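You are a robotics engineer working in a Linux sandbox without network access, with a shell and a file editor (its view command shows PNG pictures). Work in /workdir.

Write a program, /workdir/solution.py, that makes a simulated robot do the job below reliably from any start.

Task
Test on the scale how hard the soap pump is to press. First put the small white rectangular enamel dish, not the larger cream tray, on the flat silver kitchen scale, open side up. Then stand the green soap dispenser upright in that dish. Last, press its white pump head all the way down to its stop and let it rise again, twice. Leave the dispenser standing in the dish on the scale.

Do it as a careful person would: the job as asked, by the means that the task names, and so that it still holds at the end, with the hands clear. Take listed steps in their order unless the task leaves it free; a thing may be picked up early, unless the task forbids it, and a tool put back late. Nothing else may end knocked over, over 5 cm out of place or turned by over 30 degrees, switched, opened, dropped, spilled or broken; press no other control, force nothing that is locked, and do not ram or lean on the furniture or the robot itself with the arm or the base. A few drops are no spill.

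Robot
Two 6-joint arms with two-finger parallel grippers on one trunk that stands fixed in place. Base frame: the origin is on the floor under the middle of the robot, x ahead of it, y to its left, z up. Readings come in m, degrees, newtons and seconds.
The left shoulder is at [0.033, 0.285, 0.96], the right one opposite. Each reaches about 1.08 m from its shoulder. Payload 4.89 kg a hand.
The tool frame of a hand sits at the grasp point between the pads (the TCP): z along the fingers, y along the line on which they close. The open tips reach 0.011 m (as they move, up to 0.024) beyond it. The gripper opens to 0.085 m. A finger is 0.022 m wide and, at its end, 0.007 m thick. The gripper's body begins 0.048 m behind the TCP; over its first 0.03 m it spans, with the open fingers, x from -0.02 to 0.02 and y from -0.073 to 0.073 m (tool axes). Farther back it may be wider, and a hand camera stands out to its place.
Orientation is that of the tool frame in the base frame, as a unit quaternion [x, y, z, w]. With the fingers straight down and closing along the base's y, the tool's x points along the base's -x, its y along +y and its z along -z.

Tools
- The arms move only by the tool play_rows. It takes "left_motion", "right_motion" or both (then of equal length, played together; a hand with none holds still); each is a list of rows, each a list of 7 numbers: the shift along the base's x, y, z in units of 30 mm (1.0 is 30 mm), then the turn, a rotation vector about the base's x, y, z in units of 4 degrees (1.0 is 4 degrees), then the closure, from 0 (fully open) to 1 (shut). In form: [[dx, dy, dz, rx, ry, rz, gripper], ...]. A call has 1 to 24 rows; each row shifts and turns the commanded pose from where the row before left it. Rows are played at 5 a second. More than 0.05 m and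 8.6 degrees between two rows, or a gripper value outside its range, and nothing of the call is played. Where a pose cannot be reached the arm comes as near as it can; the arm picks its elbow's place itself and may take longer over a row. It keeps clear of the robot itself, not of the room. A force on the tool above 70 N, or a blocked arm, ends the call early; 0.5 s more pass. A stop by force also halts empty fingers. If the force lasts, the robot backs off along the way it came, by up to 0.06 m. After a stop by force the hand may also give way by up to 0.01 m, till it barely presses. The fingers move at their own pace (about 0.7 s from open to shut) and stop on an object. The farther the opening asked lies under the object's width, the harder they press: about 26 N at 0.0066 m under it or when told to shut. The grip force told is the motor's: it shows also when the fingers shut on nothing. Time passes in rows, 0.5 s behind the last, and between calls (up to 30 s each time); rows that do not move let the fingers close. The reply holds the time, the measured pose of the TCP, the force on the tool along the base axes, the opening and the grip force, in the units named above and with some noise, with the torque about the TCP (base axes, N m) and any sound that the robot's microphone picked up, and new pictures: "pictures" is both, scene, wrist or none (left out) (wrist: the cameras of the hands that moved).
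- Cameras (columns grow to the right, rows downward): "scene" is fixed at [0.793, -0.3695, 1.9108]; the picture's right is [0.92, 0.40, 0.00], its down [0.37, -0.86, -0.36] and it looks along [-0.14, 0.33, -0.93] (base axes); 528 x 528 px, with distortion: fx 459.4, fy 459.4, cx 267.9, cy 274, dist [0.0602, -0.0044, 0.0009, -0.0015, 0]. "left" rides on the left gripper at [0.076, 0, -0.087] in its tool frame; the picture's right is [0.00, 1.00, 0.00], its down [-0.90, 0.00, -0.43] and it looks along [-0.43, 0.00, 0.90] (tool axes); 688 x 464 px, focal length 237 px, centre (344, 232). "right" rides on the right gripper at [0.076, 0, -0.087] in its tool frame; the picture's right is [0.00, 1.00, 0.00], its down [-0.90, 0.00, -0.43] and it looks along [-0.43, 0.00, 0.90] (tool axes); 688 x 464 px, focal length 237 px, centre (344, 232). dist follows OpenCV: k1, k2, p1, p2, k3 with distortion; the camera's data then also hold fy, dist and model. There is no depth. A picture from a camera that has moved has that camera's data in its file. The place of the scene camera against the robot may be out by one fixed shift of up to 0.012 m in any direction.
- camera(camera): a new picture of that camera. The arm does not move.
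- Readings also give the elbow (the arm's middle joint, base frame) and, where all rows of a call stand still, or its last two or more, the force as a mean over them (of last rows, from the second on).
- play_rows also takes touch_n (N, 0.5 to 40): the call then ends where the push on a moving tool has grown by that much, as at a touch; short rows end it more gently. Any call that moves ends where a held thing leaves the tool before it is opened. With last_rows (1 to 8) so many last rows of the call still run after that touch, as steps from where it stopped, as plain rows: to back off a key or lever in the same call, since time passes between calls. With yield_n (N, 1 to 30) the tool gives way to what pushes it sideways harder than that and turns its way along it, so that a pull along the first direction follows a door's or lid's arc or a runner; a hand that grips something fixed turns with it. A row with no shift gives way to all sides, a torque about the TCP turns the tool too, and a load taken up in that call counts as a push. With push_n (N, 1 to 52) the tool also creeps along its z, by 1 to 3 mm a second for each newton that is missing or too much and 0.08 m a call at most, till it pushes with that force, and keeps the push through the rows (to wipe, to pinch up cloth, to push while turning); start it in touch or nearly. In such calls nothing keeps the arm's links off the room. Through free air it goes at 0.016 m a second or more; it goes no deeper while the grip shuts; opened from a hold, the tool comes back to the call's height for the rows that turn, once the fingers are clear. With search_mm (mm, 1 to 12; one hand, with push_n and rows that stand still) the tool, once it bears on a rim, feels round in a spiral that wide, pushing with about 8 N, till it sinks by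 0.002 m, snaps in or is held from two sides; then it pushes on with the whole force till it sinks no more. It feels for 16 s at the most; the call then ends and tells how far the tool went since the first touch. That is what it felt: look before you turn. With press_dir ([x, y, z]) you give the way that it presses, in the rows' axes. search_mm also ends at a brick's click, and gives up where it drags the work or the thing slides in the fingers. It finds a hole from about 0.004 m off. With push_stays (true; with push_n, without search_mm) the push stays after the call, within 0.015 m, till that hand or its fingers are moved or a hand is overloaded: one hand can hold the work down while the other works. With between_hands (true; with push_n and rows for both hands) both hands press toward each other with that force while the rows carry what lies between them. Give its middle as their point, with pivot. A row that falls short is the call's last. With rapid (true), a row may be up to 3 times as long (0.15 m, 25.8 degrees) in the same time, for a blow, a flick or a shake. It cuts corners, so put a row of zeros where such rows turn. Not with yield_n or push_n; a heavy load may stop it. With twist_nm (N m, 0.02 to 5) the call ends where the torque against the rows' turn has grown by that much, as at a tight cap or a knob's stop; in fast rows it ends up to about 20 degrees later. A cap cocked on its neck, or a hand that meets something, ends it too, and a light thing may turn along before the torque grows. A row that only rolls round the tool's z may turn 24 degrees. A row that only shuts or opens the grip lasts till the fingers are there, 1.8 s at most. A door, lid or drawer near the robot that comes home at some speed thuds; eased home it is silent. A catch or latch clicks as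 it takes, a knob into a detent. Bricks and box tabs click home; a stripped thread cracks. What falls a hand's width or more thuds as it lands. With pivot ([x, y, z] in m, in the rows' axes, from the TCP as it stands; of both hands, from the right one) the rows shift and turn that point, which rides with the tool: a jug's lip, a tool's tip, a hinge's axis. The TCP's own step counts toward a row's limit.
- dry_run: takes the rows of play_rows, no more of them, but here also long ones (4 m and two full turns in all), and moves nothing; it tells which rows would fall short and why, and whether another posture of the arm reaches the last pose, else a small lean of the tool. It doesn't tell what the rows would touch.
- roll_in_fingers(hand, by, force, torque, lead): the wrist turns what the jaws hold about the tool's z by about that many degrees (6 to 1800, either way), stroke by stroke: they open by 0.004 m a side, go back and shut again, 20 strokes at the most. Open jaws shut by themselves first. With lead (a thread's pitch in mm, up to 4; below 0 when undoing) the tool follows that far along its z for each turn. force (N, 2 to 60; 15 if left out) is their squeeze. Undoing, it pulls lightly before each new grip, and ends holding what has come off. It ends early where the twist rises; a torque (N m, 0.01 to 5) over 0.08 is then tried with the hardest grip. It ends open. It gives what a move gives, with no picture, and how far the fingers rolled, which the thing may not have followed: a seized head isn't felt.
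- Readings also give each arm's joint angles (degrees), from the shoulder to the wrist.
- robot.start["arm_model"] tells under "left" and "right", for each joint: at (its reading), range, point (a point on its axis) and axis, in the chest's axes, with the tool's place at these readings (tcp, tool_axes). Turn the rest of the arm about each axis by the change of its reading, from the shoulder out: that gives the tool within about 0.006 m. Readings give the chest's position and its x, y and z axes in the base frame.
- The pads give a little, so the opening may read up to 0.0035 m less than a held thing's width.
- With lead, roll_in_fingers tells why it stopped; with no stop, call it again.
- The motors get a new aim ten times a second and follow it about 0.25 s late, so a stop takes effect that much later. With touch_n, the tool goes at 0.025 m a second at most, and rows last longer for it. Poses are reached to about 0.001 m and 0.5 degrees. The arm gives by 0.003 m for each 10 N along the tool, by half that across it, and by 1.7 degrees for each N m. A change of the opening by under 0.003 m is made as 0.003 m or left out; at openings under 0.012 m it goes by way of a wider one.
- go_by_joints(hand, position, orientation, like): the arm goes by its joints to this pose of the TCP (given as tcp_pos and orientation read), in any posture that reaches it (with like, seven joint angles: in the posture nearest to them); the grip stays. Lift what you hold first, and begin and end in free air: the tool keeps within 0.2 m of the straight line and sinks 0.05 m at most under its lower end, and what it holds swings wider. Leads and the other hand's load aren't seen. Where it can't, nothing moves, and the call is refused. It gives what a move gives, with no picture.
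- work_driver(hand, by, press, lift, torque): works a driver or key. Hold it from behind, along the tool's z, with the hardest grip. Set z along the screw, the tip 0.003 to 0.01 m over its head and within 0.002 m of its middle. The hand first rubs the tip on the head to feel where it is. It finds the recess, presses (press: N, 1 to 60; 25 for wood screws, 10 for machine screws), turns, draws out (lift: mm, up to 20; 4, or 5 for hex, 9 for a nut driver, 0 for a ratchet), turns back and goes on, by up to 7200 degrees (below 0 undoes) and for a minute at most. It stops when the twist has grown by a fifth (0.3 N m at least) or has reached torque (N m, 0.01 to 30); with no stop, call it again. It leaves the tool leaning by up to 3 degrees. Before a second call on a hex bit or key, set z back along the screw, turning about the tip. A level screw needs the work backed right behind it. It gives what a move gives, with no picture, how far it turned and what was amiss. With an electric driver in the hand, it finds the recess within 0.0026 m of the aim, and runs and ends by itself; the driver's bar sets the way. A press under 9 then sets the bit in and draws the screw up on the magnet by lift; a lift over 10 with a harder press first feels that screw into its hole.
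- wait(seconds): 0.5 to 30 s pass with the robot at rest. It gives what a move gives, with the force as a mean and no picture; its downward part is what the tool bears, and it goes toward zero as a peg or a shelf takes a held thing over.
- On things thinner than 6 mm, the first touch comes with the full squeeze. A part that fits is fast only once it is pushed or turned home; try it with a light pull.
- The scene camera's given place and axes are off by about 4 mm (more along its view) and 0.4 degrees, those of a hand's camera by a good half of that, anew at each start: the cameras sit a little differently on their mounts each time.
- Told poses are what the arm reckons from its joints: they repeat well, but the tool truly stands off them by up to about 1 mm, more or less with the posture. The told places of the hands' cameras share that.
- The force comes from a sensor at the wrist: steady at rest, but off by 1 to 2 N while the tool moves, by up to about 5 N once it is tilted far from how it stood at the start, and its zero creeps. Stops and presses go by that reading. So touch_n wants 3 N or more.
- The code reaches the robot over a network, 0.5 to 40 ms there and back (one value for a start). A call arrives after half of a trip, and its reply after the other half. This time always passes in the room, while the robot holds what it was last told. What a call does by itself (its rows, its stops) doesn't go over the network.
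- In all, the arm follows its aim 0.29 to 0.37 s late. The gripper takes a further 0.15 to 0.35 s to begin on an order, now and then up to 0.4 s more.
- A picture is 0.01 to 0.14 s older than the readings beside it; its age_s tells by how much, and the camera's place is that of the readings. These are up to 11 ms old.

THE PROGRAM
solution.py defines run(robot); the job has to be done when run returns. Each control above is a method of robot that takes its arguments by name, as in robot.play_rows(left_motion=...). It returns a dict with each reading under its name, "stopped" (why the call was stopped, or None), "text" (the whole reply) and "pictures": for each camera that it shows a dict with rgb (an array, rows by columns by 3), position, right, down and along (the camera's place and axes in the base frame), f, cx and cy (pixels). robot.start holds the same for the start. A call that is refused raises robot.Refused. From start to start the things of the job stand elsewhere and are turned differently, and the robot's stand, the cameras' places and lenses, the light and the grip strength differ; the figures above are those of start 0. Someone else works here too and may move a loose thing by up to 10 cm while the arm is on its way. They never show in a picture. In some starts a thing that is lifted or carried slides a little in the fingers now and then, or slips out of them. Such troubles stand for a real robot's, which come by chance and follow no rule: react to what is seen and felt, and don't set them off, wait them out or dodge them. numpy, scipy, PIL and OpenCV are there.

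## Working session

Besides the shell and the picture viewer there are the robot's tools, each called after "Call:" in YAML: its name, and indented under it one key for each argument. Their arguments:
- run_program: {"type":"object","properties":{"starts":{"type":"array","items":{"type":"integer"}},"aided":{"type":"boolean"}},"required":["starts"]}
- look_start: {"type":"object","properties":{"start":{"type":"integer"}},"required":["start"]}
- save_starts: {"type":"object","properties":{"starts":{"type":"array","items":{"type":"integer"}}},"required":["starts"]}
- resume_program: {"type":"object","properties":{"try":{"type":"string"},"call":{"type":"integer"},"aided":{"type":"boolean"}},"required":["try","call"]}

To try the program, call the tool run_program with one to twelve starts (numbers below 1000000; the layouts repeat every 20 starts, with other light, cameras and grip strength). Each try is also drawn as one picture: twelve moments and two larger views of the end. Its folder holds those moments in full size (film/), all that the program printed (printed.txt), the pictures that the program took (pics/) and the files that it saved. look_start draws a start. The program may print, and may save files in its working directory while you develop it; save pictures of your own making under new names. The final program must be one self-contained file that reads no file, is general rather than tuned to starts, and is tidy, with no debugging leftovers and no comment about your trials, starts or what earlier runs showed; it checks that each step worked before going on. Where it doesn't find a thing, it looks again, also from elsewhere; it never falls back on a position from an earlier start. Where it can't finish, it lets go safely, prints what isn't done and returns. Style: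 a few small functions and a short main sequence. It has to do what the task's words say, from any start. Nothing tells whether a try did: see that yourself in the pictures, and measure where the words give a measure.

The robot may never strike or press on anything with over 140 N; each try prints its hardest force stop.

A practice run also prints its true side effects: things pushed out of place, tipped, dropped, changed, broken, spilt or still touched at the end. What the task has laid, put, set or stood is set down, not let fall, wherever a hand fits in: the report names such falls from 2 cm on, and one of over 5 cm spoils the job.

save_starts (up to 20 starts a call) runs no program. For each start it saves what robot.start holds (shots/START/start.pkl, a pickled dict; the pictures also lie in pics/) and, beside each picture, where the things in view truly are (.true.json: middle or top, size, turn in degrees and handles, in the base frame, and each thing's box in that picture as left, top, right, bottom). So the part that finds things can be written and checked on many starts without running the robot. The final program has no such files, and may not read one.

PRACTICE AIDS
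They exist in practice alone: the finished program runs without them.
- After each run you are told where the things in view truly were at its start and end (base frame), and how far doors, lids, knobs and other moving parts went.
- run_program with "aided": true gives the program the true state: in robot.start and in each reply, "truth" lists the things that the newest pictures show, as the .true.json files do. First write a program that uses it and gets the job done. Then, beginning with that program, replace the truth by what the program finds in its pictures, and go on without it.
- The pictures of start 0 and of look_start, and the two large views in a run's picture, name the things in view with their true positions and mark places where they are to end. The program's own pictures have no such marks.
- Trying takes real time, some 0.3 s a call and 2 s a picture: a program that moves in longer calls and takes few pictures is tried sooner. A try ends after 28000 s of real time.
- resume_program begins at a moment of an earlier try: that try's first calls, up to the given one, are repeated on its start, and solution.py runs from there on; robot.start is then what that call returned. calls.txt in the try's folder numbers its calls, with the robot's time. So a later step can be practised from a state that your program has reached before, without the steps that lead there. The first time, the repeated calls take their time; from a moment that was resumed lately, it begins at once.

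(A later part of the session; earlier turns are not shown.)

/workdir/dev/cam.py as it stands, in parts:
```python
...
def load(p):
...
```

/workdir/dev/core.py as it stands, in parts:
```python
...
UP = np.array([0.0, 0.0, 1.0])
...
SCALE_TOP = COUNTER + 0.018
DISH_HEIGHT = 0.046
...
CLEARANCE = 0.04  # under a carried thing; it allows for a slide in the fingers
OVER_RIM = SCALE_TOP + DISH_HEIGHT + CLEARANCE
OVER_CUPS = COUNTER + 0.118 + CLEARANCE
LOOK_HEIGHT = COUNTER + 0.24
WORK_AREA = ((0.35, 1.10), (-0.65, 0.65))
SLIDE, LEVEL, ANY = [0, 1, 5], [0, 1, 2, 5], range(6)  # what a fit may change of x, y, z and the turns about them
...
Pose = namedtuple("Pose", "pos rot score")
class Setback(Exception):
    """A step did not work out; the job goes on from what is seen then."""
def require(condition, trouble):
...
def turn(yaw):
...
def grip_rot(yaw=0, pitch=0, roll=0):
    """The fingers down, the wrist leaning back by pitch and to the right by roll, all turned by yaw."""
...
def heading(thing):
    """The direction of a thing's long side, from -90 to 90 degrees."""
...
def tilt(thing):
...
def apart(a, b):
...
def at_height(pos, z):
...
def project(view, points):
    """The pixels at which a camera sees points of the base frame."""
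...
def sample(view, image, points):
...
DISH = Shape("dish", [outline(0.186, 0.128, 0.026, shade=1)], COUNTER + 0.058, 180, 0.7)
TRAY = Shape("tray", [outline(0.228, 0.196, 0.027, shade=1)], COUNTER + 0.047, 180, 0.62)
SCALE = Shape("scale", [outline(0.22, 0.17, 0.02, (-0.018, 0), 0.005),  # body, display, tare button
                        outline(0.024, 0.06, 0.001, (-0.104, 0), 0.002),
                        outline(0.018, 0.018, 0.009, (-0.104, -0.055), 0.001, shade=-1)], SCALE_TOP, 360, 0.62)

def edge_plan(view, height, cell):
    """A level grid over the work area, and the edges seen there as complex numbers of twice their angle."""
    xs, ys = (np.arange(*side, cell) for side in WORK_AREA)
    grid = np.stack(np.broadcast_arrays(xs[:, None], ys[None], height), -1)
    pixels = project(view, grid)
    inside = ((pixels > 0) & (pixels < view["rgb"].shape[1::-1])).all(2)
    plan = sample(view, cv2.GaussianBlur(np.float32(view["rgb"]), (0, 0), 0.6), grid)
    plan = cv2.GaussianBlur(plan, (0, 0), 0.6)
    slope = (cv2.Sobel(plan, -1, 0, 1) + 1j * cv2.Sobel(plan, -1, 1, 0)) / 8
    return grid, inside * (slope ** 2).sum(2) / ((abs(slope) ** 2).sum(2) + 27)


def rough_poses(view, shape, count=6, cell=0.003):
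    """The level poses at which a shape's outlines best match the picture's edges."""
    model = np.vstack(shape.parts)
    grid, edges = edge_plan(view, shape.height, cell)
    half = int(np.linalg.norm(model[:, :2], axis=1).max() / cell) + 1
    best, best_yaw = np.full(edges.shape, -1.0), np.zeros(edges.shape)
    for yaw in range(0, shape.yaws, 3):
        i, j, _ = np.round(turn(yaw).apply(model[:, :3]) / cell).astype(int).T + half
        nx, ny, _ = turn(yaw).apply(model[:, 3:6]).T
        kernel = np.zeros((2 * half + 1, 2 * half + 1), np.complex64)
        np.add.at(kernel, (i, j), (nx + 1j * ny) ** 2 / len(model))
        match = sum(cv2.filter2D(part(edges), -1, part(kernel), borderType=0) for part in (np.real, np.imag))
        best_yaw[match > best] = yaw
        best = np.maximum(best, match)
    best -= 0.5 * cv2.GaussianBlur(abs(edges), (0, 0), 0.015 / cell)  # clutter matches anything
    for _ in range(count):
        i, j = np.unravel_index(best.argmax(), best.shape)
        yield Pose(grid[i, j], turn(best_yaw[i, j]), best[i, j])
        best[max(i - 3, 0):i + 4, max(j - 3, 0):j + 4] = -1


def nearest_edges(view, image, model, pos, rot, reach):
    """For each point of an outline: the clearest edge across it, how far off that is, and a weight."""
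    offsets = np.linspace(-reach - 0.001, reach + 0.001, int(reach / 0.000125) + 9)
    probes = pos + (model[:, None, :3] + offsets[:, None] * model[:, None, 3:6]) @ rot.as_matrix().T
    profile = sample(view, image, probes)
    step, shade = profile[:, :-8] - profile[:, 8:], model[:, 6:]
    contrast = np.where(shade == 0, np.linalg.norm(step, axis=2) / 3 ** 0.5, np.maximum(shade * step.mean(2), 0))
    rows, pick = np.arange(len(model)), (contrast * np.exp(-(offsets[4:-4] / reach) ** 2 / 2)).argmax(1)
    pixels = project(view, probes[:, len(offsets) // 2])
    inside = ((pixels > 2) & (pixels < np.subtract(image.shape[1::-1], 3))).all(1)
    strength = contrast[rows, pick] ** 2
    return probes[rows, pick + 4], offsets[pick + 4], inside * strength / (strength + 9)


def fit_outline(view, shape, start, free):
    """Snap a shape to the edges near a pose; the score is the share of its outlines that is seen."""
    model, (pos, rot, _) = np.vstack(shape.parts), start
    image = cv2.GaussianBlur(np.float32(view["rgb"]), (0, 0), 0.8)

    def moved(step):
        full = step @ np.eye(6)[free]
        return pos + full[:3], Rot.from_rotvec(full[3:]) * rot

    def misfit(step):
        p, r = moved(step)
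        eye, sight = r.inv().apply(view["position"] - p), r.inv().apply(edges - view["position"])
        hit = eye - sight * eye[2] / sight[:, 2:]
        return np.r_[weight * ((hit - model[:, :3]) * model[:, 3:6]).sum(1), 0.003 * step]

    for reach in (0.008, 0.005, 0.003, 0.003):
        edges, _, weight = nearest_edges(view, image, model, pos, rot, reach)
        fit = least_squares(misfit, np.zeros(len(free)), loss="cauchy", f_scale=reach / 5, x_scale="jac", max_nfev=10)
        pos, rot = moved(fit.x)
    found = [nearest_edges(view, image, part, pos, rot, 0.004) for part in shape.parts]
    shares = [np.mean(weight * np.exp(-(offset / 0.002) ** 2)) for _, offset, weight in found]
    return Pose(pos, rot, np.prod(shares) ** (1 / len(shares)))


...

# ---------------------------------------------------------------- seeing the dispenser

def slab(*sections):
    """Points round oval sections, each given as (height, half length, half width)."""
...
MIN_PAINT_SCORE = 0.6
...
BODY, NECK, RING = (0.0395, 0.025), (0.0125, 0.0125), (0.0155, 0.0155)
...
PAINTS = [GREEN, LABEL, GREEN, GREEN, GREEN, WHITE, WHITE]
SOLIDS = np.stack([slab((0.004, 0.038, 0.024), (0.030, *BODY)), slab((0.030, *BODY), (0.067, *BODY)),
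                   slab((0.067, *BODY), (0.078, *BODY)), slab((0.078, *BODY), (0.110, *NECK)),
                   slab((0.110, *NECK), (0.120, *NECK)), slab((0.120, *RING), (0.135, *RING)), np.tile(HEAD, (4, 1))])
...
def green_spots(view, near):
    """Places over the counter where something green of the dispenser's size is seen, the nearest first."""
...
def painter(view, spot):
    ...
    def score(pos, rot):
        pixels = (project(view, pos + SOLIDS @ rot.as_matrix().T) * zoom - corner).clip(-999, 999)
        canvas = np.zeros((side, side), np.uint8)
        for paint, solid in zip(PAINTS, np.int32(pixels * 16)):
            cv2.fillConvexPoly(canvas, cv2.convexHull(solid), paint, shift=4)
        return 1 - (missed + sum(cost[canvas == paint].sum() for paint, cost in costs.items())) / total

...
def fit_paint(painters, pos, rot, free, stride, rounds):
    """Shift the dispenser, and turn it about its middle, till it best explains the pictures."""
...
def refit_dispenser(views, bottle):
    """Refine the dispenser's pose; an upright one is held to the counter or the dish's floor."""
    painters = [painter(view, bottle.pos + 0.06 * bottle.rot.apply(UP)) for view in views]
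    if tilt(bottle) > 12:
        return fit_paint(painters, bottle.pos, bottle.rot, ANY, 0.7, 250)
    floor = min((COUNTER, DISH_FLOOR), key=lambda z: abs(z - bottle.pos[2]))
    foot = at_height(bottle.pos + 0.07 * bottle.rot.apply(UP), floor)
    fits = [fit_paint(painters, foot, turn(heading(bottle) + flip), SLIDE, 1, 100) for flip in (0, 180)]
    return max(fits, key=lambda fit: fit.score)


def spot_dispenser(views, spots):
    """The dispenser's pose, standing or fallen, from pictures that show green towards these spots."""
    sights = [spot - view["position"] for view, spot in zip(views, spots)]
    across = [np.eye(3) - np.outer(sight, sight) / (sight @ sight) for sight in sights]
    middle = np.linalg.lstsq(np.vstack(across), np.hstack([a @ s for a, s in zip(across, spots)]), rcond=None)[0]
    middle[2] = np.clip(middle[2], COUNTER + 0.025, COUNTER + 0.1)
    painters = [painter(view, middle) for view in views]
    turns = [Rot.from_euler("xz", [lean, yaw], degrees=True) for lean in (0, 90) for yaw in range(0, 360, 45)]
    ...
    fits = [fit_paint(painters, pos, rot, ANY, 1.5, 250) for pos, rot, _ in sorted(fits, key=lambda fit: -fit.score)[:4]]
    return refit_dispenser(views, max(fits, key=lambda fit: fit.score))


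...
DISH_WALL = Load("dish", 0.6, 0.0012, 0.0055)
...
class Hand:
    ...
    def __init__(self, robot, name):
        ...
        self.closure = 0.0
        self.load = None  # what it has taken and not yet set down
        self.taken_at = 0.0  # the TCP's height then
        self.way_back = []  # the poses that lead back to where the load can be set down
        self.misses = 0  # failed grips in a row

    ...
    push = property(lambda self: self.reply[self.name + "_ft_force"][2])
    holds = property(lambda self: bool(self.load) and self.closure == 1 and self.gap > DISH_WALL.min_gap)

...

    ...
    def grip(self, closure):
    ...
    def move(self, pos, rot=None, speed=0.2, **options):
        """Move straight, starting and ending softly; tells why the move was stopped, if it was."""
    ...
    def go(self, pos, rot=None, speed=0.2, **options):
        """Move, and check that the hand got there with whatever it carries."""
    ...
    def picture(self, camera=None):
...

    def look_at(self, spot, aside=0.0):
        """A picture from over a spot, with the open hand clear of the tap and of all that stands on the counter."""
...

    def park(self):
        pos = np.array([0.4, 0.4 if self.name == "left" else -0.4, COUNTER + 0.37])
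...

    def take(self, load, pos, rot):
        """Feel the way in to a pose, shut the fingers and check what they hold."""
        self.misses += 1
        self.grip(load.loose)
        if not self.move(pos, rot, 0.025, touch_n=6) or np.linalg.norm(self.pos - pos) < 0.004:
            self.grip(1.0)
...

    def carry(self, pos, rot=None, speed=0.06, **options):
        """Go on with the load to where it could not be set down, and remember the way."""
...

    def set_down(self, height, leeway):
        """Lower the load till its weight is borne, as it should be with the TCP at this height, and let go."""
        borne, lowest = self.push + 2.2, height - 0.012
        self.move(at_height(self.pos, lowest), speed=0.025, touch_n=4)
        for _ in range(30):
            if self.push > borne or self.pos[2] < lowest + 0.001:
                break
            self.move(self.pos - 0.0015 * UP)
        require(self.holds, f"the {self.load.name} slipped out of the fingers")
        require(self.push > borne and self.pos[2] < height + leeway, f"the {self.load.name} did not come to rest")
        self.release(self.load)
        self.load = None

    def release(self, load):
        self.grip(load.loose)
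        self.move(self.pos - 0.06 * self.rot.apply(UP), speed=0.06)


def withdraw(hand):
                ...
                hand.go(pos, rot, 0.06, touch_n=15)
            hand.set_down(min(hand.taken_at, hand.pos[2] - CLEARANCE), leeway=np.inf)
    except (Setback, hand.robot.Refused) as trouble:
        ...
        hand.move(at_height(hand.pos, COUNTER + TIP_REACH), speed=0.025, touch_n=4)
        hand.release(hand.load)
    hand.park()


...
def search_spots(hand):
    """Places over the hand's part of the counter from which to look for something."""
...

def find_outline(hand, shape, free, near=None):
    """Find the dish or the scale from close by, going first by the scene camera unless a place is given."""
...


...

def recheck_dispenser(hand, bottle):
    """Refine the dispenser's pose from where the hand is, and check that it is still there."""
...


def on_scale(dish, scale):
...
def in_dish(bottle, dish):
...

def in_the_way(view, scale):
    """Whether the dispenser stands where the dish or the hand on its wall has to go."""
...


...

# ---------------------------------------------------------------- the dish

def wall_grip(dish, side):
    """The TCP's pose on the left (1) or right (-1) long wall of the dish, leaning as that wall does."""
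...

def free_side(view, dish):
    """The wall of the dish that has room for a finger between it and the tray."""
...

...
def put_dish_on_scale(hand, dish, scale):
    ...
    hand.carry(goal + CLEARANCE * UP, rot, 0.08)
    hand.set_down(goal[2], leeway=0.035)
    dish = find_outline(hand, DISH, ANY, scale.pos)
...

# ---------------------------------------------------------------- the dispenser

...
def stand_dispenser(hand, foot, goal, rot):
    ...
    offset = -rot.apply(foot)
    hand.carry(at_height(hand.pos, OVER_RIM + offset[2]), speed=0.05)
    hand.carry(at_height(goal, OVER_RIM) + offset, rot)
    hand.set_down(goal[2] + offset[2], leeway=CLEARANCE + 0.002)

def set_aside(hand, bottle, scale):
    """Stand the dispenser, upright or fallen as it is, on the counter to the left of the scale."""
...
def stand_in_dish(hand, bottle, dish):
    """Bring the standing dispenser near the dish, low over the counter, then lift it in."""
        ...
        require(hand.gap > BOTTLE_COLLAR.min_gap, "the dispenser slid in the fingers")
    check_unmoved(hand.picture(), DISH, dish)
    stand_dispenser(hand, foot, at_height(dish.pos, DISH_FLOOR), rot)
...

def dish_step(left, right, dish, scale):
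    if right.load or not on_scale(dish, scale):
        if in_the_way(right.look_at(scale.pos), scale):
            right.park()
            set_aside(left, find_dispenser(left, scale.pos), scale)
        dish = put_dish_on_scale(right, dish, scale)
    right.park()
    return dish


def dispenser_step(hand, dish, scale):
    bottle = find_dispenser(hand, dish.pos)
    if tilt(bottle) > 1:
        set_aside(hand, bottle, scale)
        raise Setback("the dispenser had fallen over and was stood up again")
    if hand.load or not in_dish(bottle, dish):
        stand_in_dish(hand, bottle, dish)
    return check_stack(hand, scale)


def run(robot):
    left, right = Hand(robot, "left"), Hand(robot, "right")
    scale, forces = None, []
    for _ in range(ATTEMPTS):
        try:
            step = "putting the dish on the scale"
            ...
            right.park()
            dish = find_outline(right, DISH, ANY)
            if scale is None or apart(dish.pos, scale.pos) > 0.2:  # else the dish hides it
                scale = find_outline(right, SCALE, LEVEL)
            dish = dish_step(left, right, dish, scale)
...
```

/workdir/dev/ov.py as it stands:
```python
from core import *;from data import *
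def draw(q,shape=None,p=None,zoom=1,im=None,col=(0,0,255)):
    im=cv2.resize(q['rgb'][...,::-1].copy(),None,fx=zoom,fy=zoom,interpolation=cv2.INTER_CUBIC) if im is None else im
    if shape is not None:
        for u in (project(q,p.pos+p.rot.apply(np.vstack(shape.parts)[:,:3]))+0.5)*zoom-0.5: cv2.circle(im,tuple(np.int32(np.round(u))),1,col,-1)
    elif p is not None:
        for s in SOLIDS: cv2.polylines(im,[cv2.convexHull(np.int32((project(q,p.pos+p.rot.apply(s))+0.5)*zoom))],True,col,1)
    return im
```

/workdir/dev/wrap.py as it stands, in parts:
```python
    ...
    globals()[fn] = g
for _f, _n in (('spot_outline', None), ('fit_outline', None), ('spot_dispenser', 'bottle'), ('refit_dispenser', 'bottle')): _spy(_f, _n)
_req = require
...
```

View /tmp/a.png

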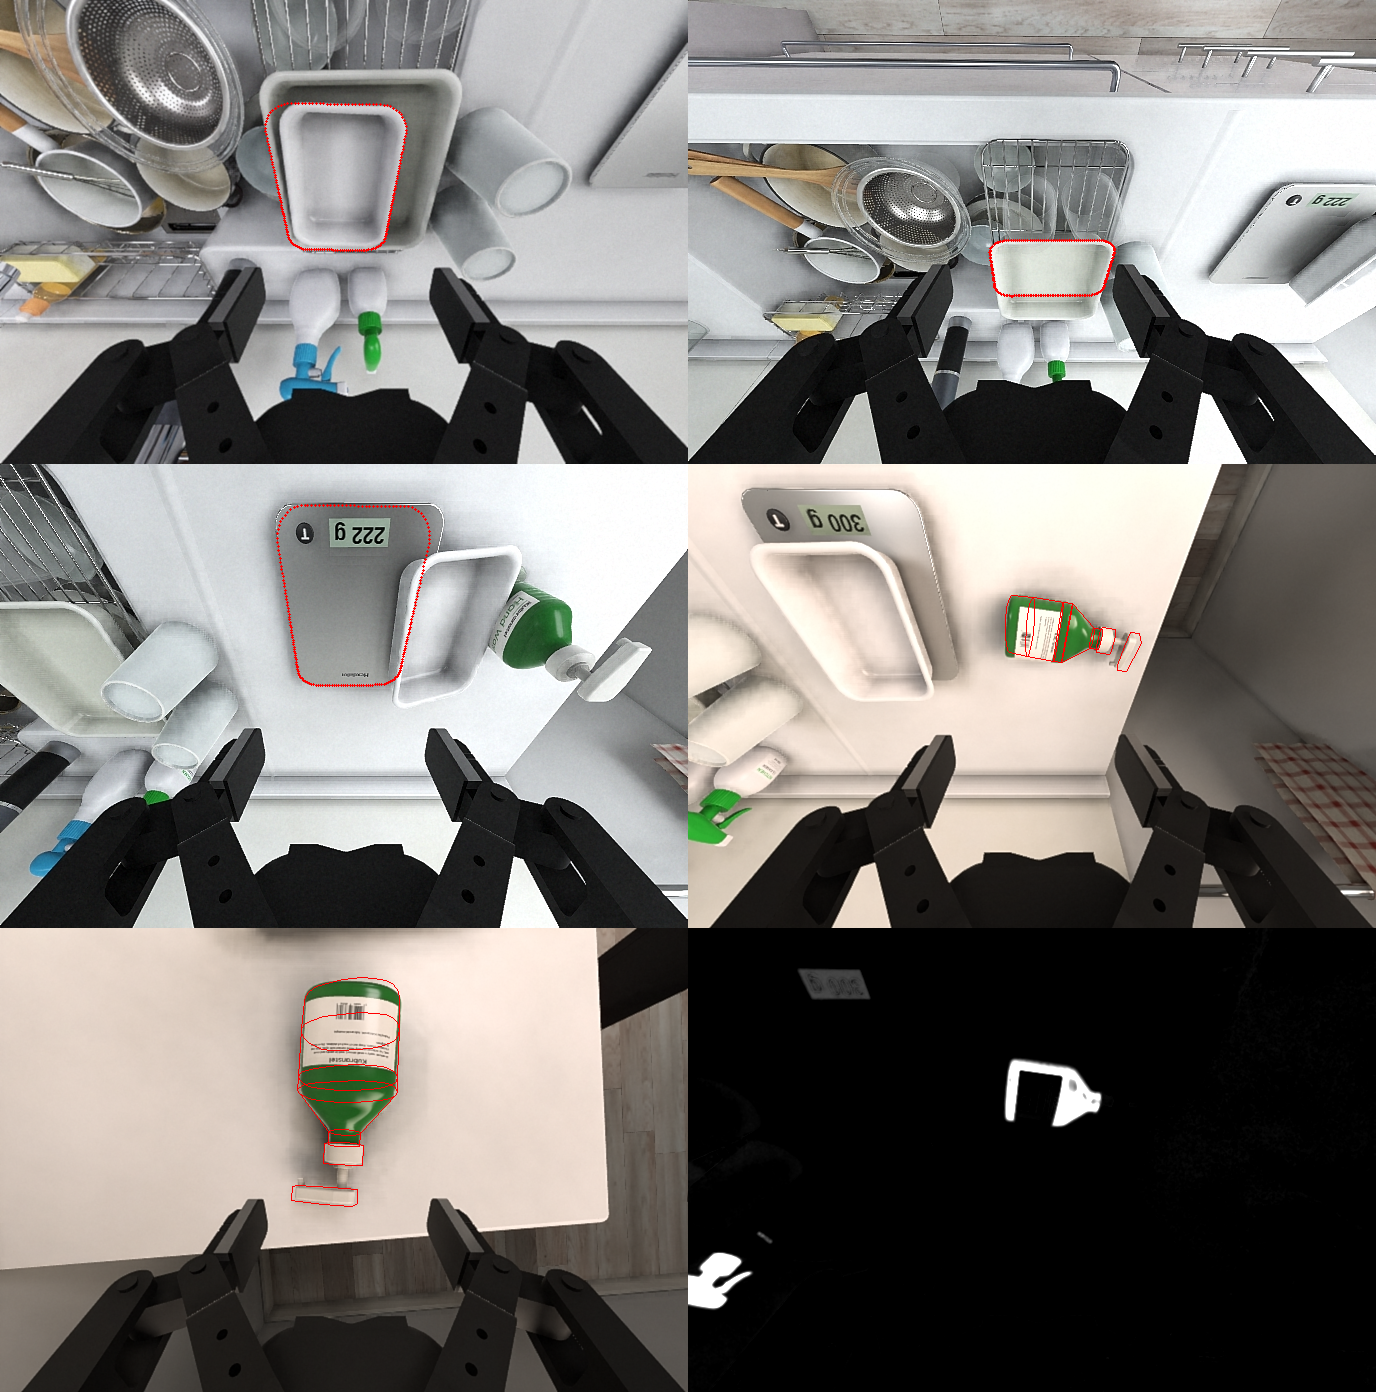

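```bash
cd /workdir/dev; python3 - <<'E'
s=open('core.py').read()
def between(a,b,new):
    global s
    i=s.index(a);j=s.index(b,i);s=s[:i]+new+s[j:]
def rep(a,b):
    global s
    assert s.count(a)==1,(s.count(a),a);s=s.replace(a,b)
between('def edge_plan','def nearest_edges','''def edge_plan(view, plane, size, cell):
    """A grid on a plane over the work area, and the edges seen there as complex numbers of twice their angle."""
    xs, ys = (np.arange(max(low - c, -size), min(high - c, size), cell) for c, (low, high) in zip(plane.pos, WORK_AREA))
    grid = plane.pos + np.stack(np.broadcast_arrays(xs[:, None], ys[None], 0), -1) @ plane.rot.as_matrix().T
    pixels = project(view, grid)
    inside = ((pixels > 0) & (pixels < view["rgb"].shape[1::-1])).all(2)
    plan = sample(view, cv2.GaussianBlur(np.float32(view["rgb"]), (0, 0), 0.6), grid)
    plan = cv2.GaussianBlur(plan, (0, 0), 0.6)
    slope = (cv2.Sobel(plan, -1, 0, 1) + 1j * cv2.Sobel(plan, -1, 1, 0)) / 8
    return grid, inside * (slope ** 2).sum(2) / ((abs(slope) ** 2).sum(2) + 27)


def rough_poses(view, shape, plane, size, cell=0.003):
    """The poses in a plane at which a shape's outlines best match the picture's edges."""
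    model = np.vstack(shape.parts)
    grid, edges = edge_plan(view, plane, size, cell)
    half = int(np.linalg.norm(model[:, :2], axis=1).max() / cell) + 1
    best, best_yaw = np.full(edges.shape, -1.0), np.zeros(edges.shape)
    for yaw in range(0, shape.yaws, 3):
        i, j, _ = np.round(turn(yaw).apply(model[:, :3]) / cell).astype(int).T + half
        nx, ny, _ = turn(yaw).apply(model[:, 3:6]).T
        kernel = np.zeros((2 * half + 1, 2 * half + 1), np.complex64)
        np.add.at(kernel, (i, j), (nx + 1j * ny) ** 2 / len(model))
        match = sum(cv2.filter2D(part(edges), -1, part(kernel), borderType=0) for part in (np.real, np.imag))
        best_yaw[match > best] = yaw
        best = np.maximum(best, match)
    best -= 0.5 * cv2.GaussianBlur(abs(edges), (0, 0), 0.015 / cell)  # clutter matches anything
    for _ in range(6):
        i, j = np.unravel_index(best.argmax(), best.shape)
        yield Pose(grid[i, j], plane.rot * turn(best_yaw[i, j]), best[i, j])
        best[max(i - 3, 0):i + 4, max(j - 3, 0):j + 4] = -1


''')
between('def fit_outline','# ---------------------------------------------------------------- seeing the dispenser','''def fit_outline(views, shape, start, free):
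    """Snap a shape to the edges near a pose; the score is the share of its outlines that is seen."""
    model, (pos, rot, _) = np.vstack(shape.parts), start
    images = [(view, cv2.GaussianBlur(np.float32(view["rgb"]), (0, 0), 0.8)) for view in views]
    eyes = np.array([[view["position"]] for view in views])

    def search(part, reach):
        return map(np.array, zip(*(nearest_edges(*image, part, pos, rot, reach) for image in images)))

    def moved(step):
        full = step @ np.eye(6)[free]
        return pos + full[:3], Rot.from_rotvec(full[3:]) * rot

    def misfit(step):
        p, r = moved(step)
        eye, sight = (eyes - p) @ r.as_matrix(), (edges - eyes) @ r.as_matrix()
        hit = eye - sight * eye[..., 2:] / sight[..., 2:]
        return np.r_[(weight * ((hit - model[:, :3]) * model[:, 3:6]).sum(2)).ravel(), 0.003 * step]

    for reach in (0.008, 0.005, 0.003, 0.003):
        edges, _, weight = search(model, reach)
        fit = least_squares(misfit, np.zeros(len(free)), loss="cauchy", f_scale=reach / 5, x_scale="jac", max_nfev=10)
        pos, rot = moved(fit.x)
    found = [search(part, 0.004) for part in shape.parts]
    shares = [np.mean(weight * np.exp(-(offset / 0.002) ** 2)) for _, offset, weight in found]
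    return Pose(pos, rot, np.prod(shares) ** (1 / len(shares)))


def best(poses):
    return max(poses, key=lambda pose: pose.score)


def spot_outline(views, shape, near, free, size=0.26):
    """The pose of a shape that fits the pictures best round a place, if it lies about level at its usual height."""
    plane = Pose(at_height(near, shape.height), turn(0), 0)
    return best(fit_outline(views, shape, pose, free) for pose in rough_poses(views[0], shape, plane, size))


def spot_askew(views, shape, near):
    """The same for a shape that leans on something or lies on top of it."""
    leans = [(0, 0), (18, 0), (-18, 0), (35, 0), (-35, 0), (0, 18), (0, -18)]
    planes = [Pose(at_height(near, shape.height + rise), Rot.from_euler("xy", lean, degrees=True), 0)
              for rise in np.arange(-0.04, 0.13, 0.02) for lean in leans]
    rough = [next(rough_poses(views[0], shape, plane, 0.2, 0.004)) for plane in planes]
    return best(fit_outline(views, shape, pose, ANY) for pose in sorted(rough, key=lambda pose: -pose.score)[:25])


''')
rep('''SOLIDS = np.stack([slab((0.004, 0.038, 0.024), (0.030, *BODY)), slab((0.030, *BODY), (0.067, *BODY)),
                   slab((0.067, *BODY), (0.078, *BODY)),''','''SOLIDS = np.stack([slab((0.002, 0.037, 0.023), (0.014, *BODY)), slab((0.014, *BODY), (0.069, *BODY)),
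                   slab((0.069, *BODY), (0.078, *BODY)),''')
rep('''        for paint, solid in zip(PAINTS, np.int32(pixels * 16)):
            cv2.fillConvexPoly(canvas, cv2.convexHull(solid), paint, shift=4)
''','''        eye_level = (view["position"] - pos) @ rot.apply(UP)
        for k in np.argsort(-abs(SOLIDS[..., 2].mean(1) - eye_level)):
            cv2.fillConvexPoly(canvas, cv2.convexHull(np.int32(pixels[k] * 16)), PAINTS[k], shift=4)
''')
rep('''    fits = [fit_paint(painters, foot, turn(heading(bottle) + flip), SLIDE, 1, 100) for flip in (0, 180)]
    return max(fits, key=lambda fit: fit.score)''','''    return best(fit_paint(painters, foot, turn(heading(bottle) + flip), SLIDE, 1, 100) for flip in (0, 180))''')
rep('return refit_dispenser(views, max(fits, key=lambda fit: fit.score))','return refit_dispenser(views, best(fits))')
# local name clash with best()
i=s.index('def rough_poses');j=s.index('def nearest_edges')
import re
s=s[:i]+re.sub(r'\bbest\b(?! match)','top',s[i:j]).replace('best_yaw','top_yaw')+s[j:]
rep('OVER_RIM = SCALE_TOP + DISH_HEIGHT + CLEARANCE','OVER_RIM = SCALE_TOP + DISH_HEIGHT + CLEARANCE + 0.01')
between('    def look_at','    def park','''    def look_at(self, spot):
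        """Two pictures from over a spot, the open hand clear of the tap and of all that stands on the counter."""
        self.rise()
        views = []
        for aside in sorted((-0.04, 0.04), key=lambda aside: abs(spot[1] + aside - self.pos[1])):
            pos = np.clip(spot[:2], (0.465, -0.37), (0.845, 0.5)) + [-0.045, aside]
            require(not self.move(at_height(pos, LOOK_HEIGHT), grip_rot(0, 15)), f"the {self.name} hand met something")
            views.append(self.picture())
        return views

''')
between('    def set_down','    def release','''    def set_down(self, height, leeway):
        """Lower the load till its weight is borne, as it should be with the TCP at this height, and let go."""
        borne, lowest, touched = self.push + 2.2, height - 0.012, None
        for _ in range(40):
            if self.push > borne or self.pos[2] < lowest + 0.001 or not self.holds:
                break
            if touched:
                self.move(self.pos - 0.0015 * UP)
            else:
                touched = self.move(at_height(self.pos, max(self.pos[2] - 0.04, lowest)), speed=0.01, touch_n=3)
        require(self.holds, f"the {self.load.name} slipped out of the fingers")
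        leeway += 0.035 * (self.gap < self.load.min_gap)  # the dispenser then hangs by its head
        require(self.push > borne and self.pos[2] < height + leeway, f"the {self.load.name} did not come to rest")
        self.release(self.load)

''')
rep('''        self.grip(load.loose)
        self.move(self.pos - 0.06 * self.rot.apply(UP), speed=0.06)''','''        self.load = None
        self.grip(load.loose)
        self.move(self.pos - 0.06 * self.rot.apply(UP), speed=0.06)''')
rep('''self.load = None  # what it has taken and not yet set down''','''self.load = None  # what it has taken''')
rep('''bool(self.load) and self.closure == 1 and self.gap''','''bool(self.load) and self.gap''')
rep('''            hand.set_down(min(hand.taken_at, hand.pos[2] - CLEARANCE), leeway=np.inf)''','''            hand.go(hand.pos + 0.005 * UP)
            hand.set_down(hand.taken_at - 0.02, leeway=np.inf)''')
rep('''        hand.release(hand.load)
    hand.park()''','''        hand.release(hand.load)
    hand.load = None
    hand.park()''')
between('def find_outline','def recheck_dispenser','''def overview(hand, shape):
    """Where the scene camera suggests that a shape is."""
    return spot_outline([hand.picture("scene")], shape, np.mean(WORK_AREA, axis=1), SLIDE, size=1).pos


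def find_outline(hand, shape, free, first):
    """Find the dish or the scale from close by, looking first at the given places and then all over."""
    for spot in first + search_spots(hand):
        for _ in range(3):
            views = hand.look_at(spot)
            thing = spot_outline(views, shape, spot, free)
            if thing.score < shape.min_score + 0.08 and free is ANY:
                thing = best([thing, spot_askew(views, shape, spot)])
            if apart(thing.pos, spot) < 0.05 or thing.score < shape.min_score - 0.1:
                break
            spot = thing.pos
        if thing.score > shape.min_score:
            return thing, views
    raise Setback(f"the {shape.name} was not found")


def find_dispenser(hand, near):
    """Find the dispenser from close by, looking first at the green that is nearest to a place and then all over."""
    for spot in green_spots(hand.picture("scene"), near)[:1] + [near] + search_spots(hand):
        for _ in range(3):
            views = hand.look_at(spot)
            spots = [found for view in views for found in green_spots(view, spot)[:1]]
            if len(spots) < 2:
                break
            if apart(spots[1], spot) < 0.07:
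                bottle = spot_dispenser(views, spots)
                if bottle.score > MIN_PAINT_SCORE:
                    return bottle
            spot = spots[1]
    raise Setback("the dispenser was not found")


def check_unmoved(hand, shape, known):
    """Stop if what the hand carries its load to is clearly seen elsewhere than before."""
    seen = spot_outline([hand.picture()], shape, known.pos, LEVEL)
    require(seen.score < shape.min_score + 0.05 or apart(seen.pos, known.pos) < 0.015, f"the {shape.name} has moved")


''')
between('def in_the_way','# ---------------------------------------------------------------- the dish','''def in_the_way(views, dish, scale):
    """Whether the dispenser stands where the dish or the hand on its wall has to go."""
    places = [scale.pos, scale.pos + [-0.03, 0.07, 0], dish.pos, dish.pos + [-0.03, 0.07, 0]]
    return any(apart(spot, place) < 0.1 for view in views for spot in green_spots(view, scale.pos) for place in places)


def check_stack(hand, scale):
    """Check that the dish is on the scale and the dispenser upright in it; gives the dispenser's pose."""
    views = hand.look_at(scale.pos)
    dish = spot_outline(views, DISH, scale.pos, ANY)
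    require(dish.score > DISH.min_score and on_scale(dish, scale), "the dish is not seen squarely on the scale")
    spots = [found for view in views for found in green_spots(view, scale.pos)[:1]]
    bottle = len(spots) == 2 and spot_dispenser(views, spots)
    require(bottle and bottle.score > MIN_PAINT_SCORE and in_dish(bottle, dish), "the dispenser is not seen in the dish")
    return bottle


''')
between('def free_side','# ---------------------------------------------------------------- the dispenser','''def free_side(views, dish):
    """The wall of the dish to take: the higher one if it leans, else one that the tray leaves room at."""
    if tilt(dish) > 8:
        return max((1, -1), key=lambda side: wall_grip(dish, side)[0][2])
    tray = spot_outline(views, TRAY, dish.pos, LEVEL)
    room = turn(-heading(dish)).apply(tray.pos - dish.pos)[1]
    return -1 if tray.score > TRAY.min_score and -0.06 < room < -0.01 else 1


def take_dish(hand, dish):
    """Look at the dish afresh and grip a wall, after a miss the other one; gives its pose and the side."""
    dish, views = find_outline(hand, DISH, ANY, [dish.pos])
    side = free_side(views, dish) * (-1) ** hand.misses
    pos, rot = wall_grip(dish, side)
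    above = pos - 0.08 * rot.apply(UP)
    hand.closure = DISH_WALL.loose
    hand.move(above + 0.07 * UP, rot)
    hand.move(above, rot, 0.025, touch_n=6)
    seen = fit_outline([hand.picture()], DISH, dish, SLIDE)
    require(seen.score > 0.5 and apart(seen.pos, dish.pos) < 0.008, "the dish has moved")
    hand.take(DISH_WALL, pos, rot)
    return dish, side


def put_dish_on_scale(hand, dish, scale):
    """Gives the pose of the dish as it is then seen to stand on the scale."""
    dish, side = take_dish(hand, dish)
    goal, rot = wall_grip(Pose(at_height(scale.pos, SCALE_TOP + DISH_HEIGHT), scale.rot, 1), side)
    far = apart(dish.pos, scale.pos) > 0.12
    high = max(goal[2] + (OVER_CUPS - SCALE_TOP if far else CLEARANCE), hand.pos[2] + CLEARANCE)
    hand.go(at_height(hand.pos, high), speed=0.06)
    if dish.pos[1] < scale.pos[1] - 0.13:
        hand.carry(at_height(goal, high) - [0.04, 0.13, 0], rot, 0.1)
        check_unmoved(hand, SCALE, scale)
    hand.carry(at_height(goal, high), rot)
    hand.carry(goal + 0.035 * UP)
    hand.set_down(goal[2], leeway=0.035)
    dish, _ = find_outline(hand, DISH, ANY, [scale.pos])
    require(on_scale(dish, scale), "the dish does not stand squarely on the scale")
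    return dish


''')
rep('''    hand.carry(at_height(hand.pos, OVER_RIM + offset[2]), speed=0.05)''','''    hand.way_back = []
    hand.go(at_height(hand.pos, OVER_RIM + offset[2]), speed=0.05)''')
rep('leeway=CLEARANCE + 0.002)','leeway=0.035)')
rep('check_unmoved(hand.picture(), DISH, dish)','check_unmoved(hand, DISH, dish)')
between('def dish_step','def run','''def dish_step(left, right, dish, scale):
    """Get the dish onto the scale unless it is there, with the dispenser out of the way; gives its pose."""
    if not on_scale(dish, scale):
        if in_the_way(right.look_at(scale.pos), dish, scale):
            right.park()
            set_aside(left, find_dispenser(left, scale.pos), scale)
        hand, other = (left, right) if dish.pos[1] > scale.pos[1] + 0.03 else (right, left)
        other.park()
        dish = put_dish_on_scale(hand, dish, scale)
    right.park()
    return dish


def dispenser_step(hand, dish, scale):
    """Get the dispenser to stand in the dish unless it does; gives its pose."""
    bottle = find_dispenser(hand, dish.pos)
    if tilt(bottle) > 1:
        set_aside(hand, bottle, scale)
        raise Setback("the dispenser had fallen over and was stood up again")
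    if not in_dish(bottle, dish):
        stand_in_dish(hand, bottle, dish)
    return check_stack(hand, scale)


''')
rep('''            dish = find_outline(right, DISH, ANY)
''','''            dish, _ = find_outline(right, DISH, ANY, [overview(right, DISH)] + ([scale.pos] if scale else []))
''')
rep('scale = find_outline(right, SCALE, LEVEL)','scale, _ = find_outline(right, SCALE, LEVEL, [overview(right, SCALE)])')
open('core.py','w').write(s)
w=open('wrap.py').read()
w=w.replace("(('spot_outline', None),","(('spot_outline', None), ('spot_askew', None),");open('wrap.py','w').write(w)
E
python3 - <<'E'
from ov import *
import time
def e(p,t,c=0.0685,y0=0):
    return f"{np.round((p.pos+c*p.rot.apply(UP)-t['centre'])*1000).astype(int)} y{(heading(p)-t['yaw']+y0+90)%180-90:.0f} t{tilt(p):.0f}/{t['tilt']} s{p.score:.2f}"
R='/workdir/runs/011_start'
for s,ks in ((19,(60,62,66)),(21,(58,60,64))):
    v=[rec(R+f'{s}/rec_0{k}_left.pkl') for k in ks];t=v[0]['truth']['soap dispenser']
    p=spot_dispenser(v[:2],[green_spots(x,[.7,.3])[0] for x in v[:2]]);print(e(p,t),e(refit_dispenser(v[2:],p),t))
for d in sorted(glob.glob('/workdir/runs/010*')):
    l=[rec(f) for f in sorted(glob.glob(d+'/rec_*_left.pkl'))];o=''
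    for v in (l[:2],l[-2:]):
        t=v[0]['truth']['soap dispenser'];o+=e(spot_dispenser(v,[green_spots(x,t['centre'])[0] for x in v]),t)+' | '
    t=l[-1]['truth']['white enamel dish'];print(o,e(spot_outline(l[-2:],DISH,t['centre'],ANY),t,-0.023,90))
v=[rec(R+f'16/rec_0{k}_right.pkl') for k in (74,76)];t=v[0]['truth']['white enamel dish'];t0=time.time()
print('askew',e(spot_askew(v,DISH,[0.748,0.13]),t,-0.023,90),time.time()-t0)
v=[rec(R+f'16/rec_0{k}_right.pkl') for k in (63,69)]
print('empty tray',spot_outline(v,DISH,[.8,-.28],ANY).score,spot_askew(v,DISH,[.8,-.28]).score)
E
```

```text
[ 4 -1 -4] y0 t90/90 s0.89 [-1 -1 -3] y1 t89/90 s0.84
[ 3  0 -5] y1 t89/90 s0.88 [ 1 -3 -3] y0 t89/90 s0.83
[-3 -2  0] y4 t0/0 s0.91 | [-2 -2  0] y1 t0/0 s0.93 |  [-3 -1 -2] y0 t0/0 s0.82
[ 0 -3  0] y-4 t0/0 s0.93 | [ 0 -2  0] y-1 t0/0 s0.91 |  [-3 -3  1] y-0 t1/0 s0.77
[-2 -2  0] y-2 t0/0 s0.92 | [-1 -2  0] y1 t0/0 s0.91 |  [-4 -2  2] y0 t0/0 s0.80
[ 0 -1  0] y2 t0/0 s0.90 | [0 0 0] y-0 t0/0 s0.92 |  [-2 -1  0] y0 t1/0 s0.79
[-3 -2  0] y6 t0/0 s0.90 | [-2 -2  0] y2 t0/0 s0.92 |  [-2 -2 -1] y-0 t1/0 s0.81
[-2  1  0] y2 t0/0 s0.91 | [-2  0  0] y-1 t0/0 s0.91 |  [-3  0  0] y-1 t0/0 s0.78
[-1  0  0] y-2 t0/0 s0.92 | [-1  0  0] y0 t0/0 s0.90 |  [-5 -1  3] y-1 t1/0 s0.78
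[-1 -1  0] y3 t0/0 s0.86 | [-2 -1  0] y1 t0/0 s0.88 |  [-2  0 -4] y0 t1/0 s0.78
[-5 -1  0] y-4 t0/0 s0.87 | [-4  0  0] y-1 t0/0 s0.90 |  [-3  0 -4] y-1 t1/0 s0.80
[1 0 0] y2 t0/0 s0.91 | [0 1 0] y-1 t0/0 s0.93 |  [-2  1  1] y0 t1/0 s0.78
[-3 -1  0] y-1 t0/0 s0.90 | [-3 -1  0] y0 t0/0 s0.93 |  [-5  0 -1] y0 t1/0 s0.83
[ 0 -1  0] y-2 t0/0 s0.93 | [ 0 -1  0] y2 t0/0 s0.93 |  [-3  0  1] y-0 t1/0 s0.82
askew [ -31 -119  -42] y-1 t12/19 s0.51 6.310441493988037
empty tray 0.5036974139745776 0.5129347926120826
```

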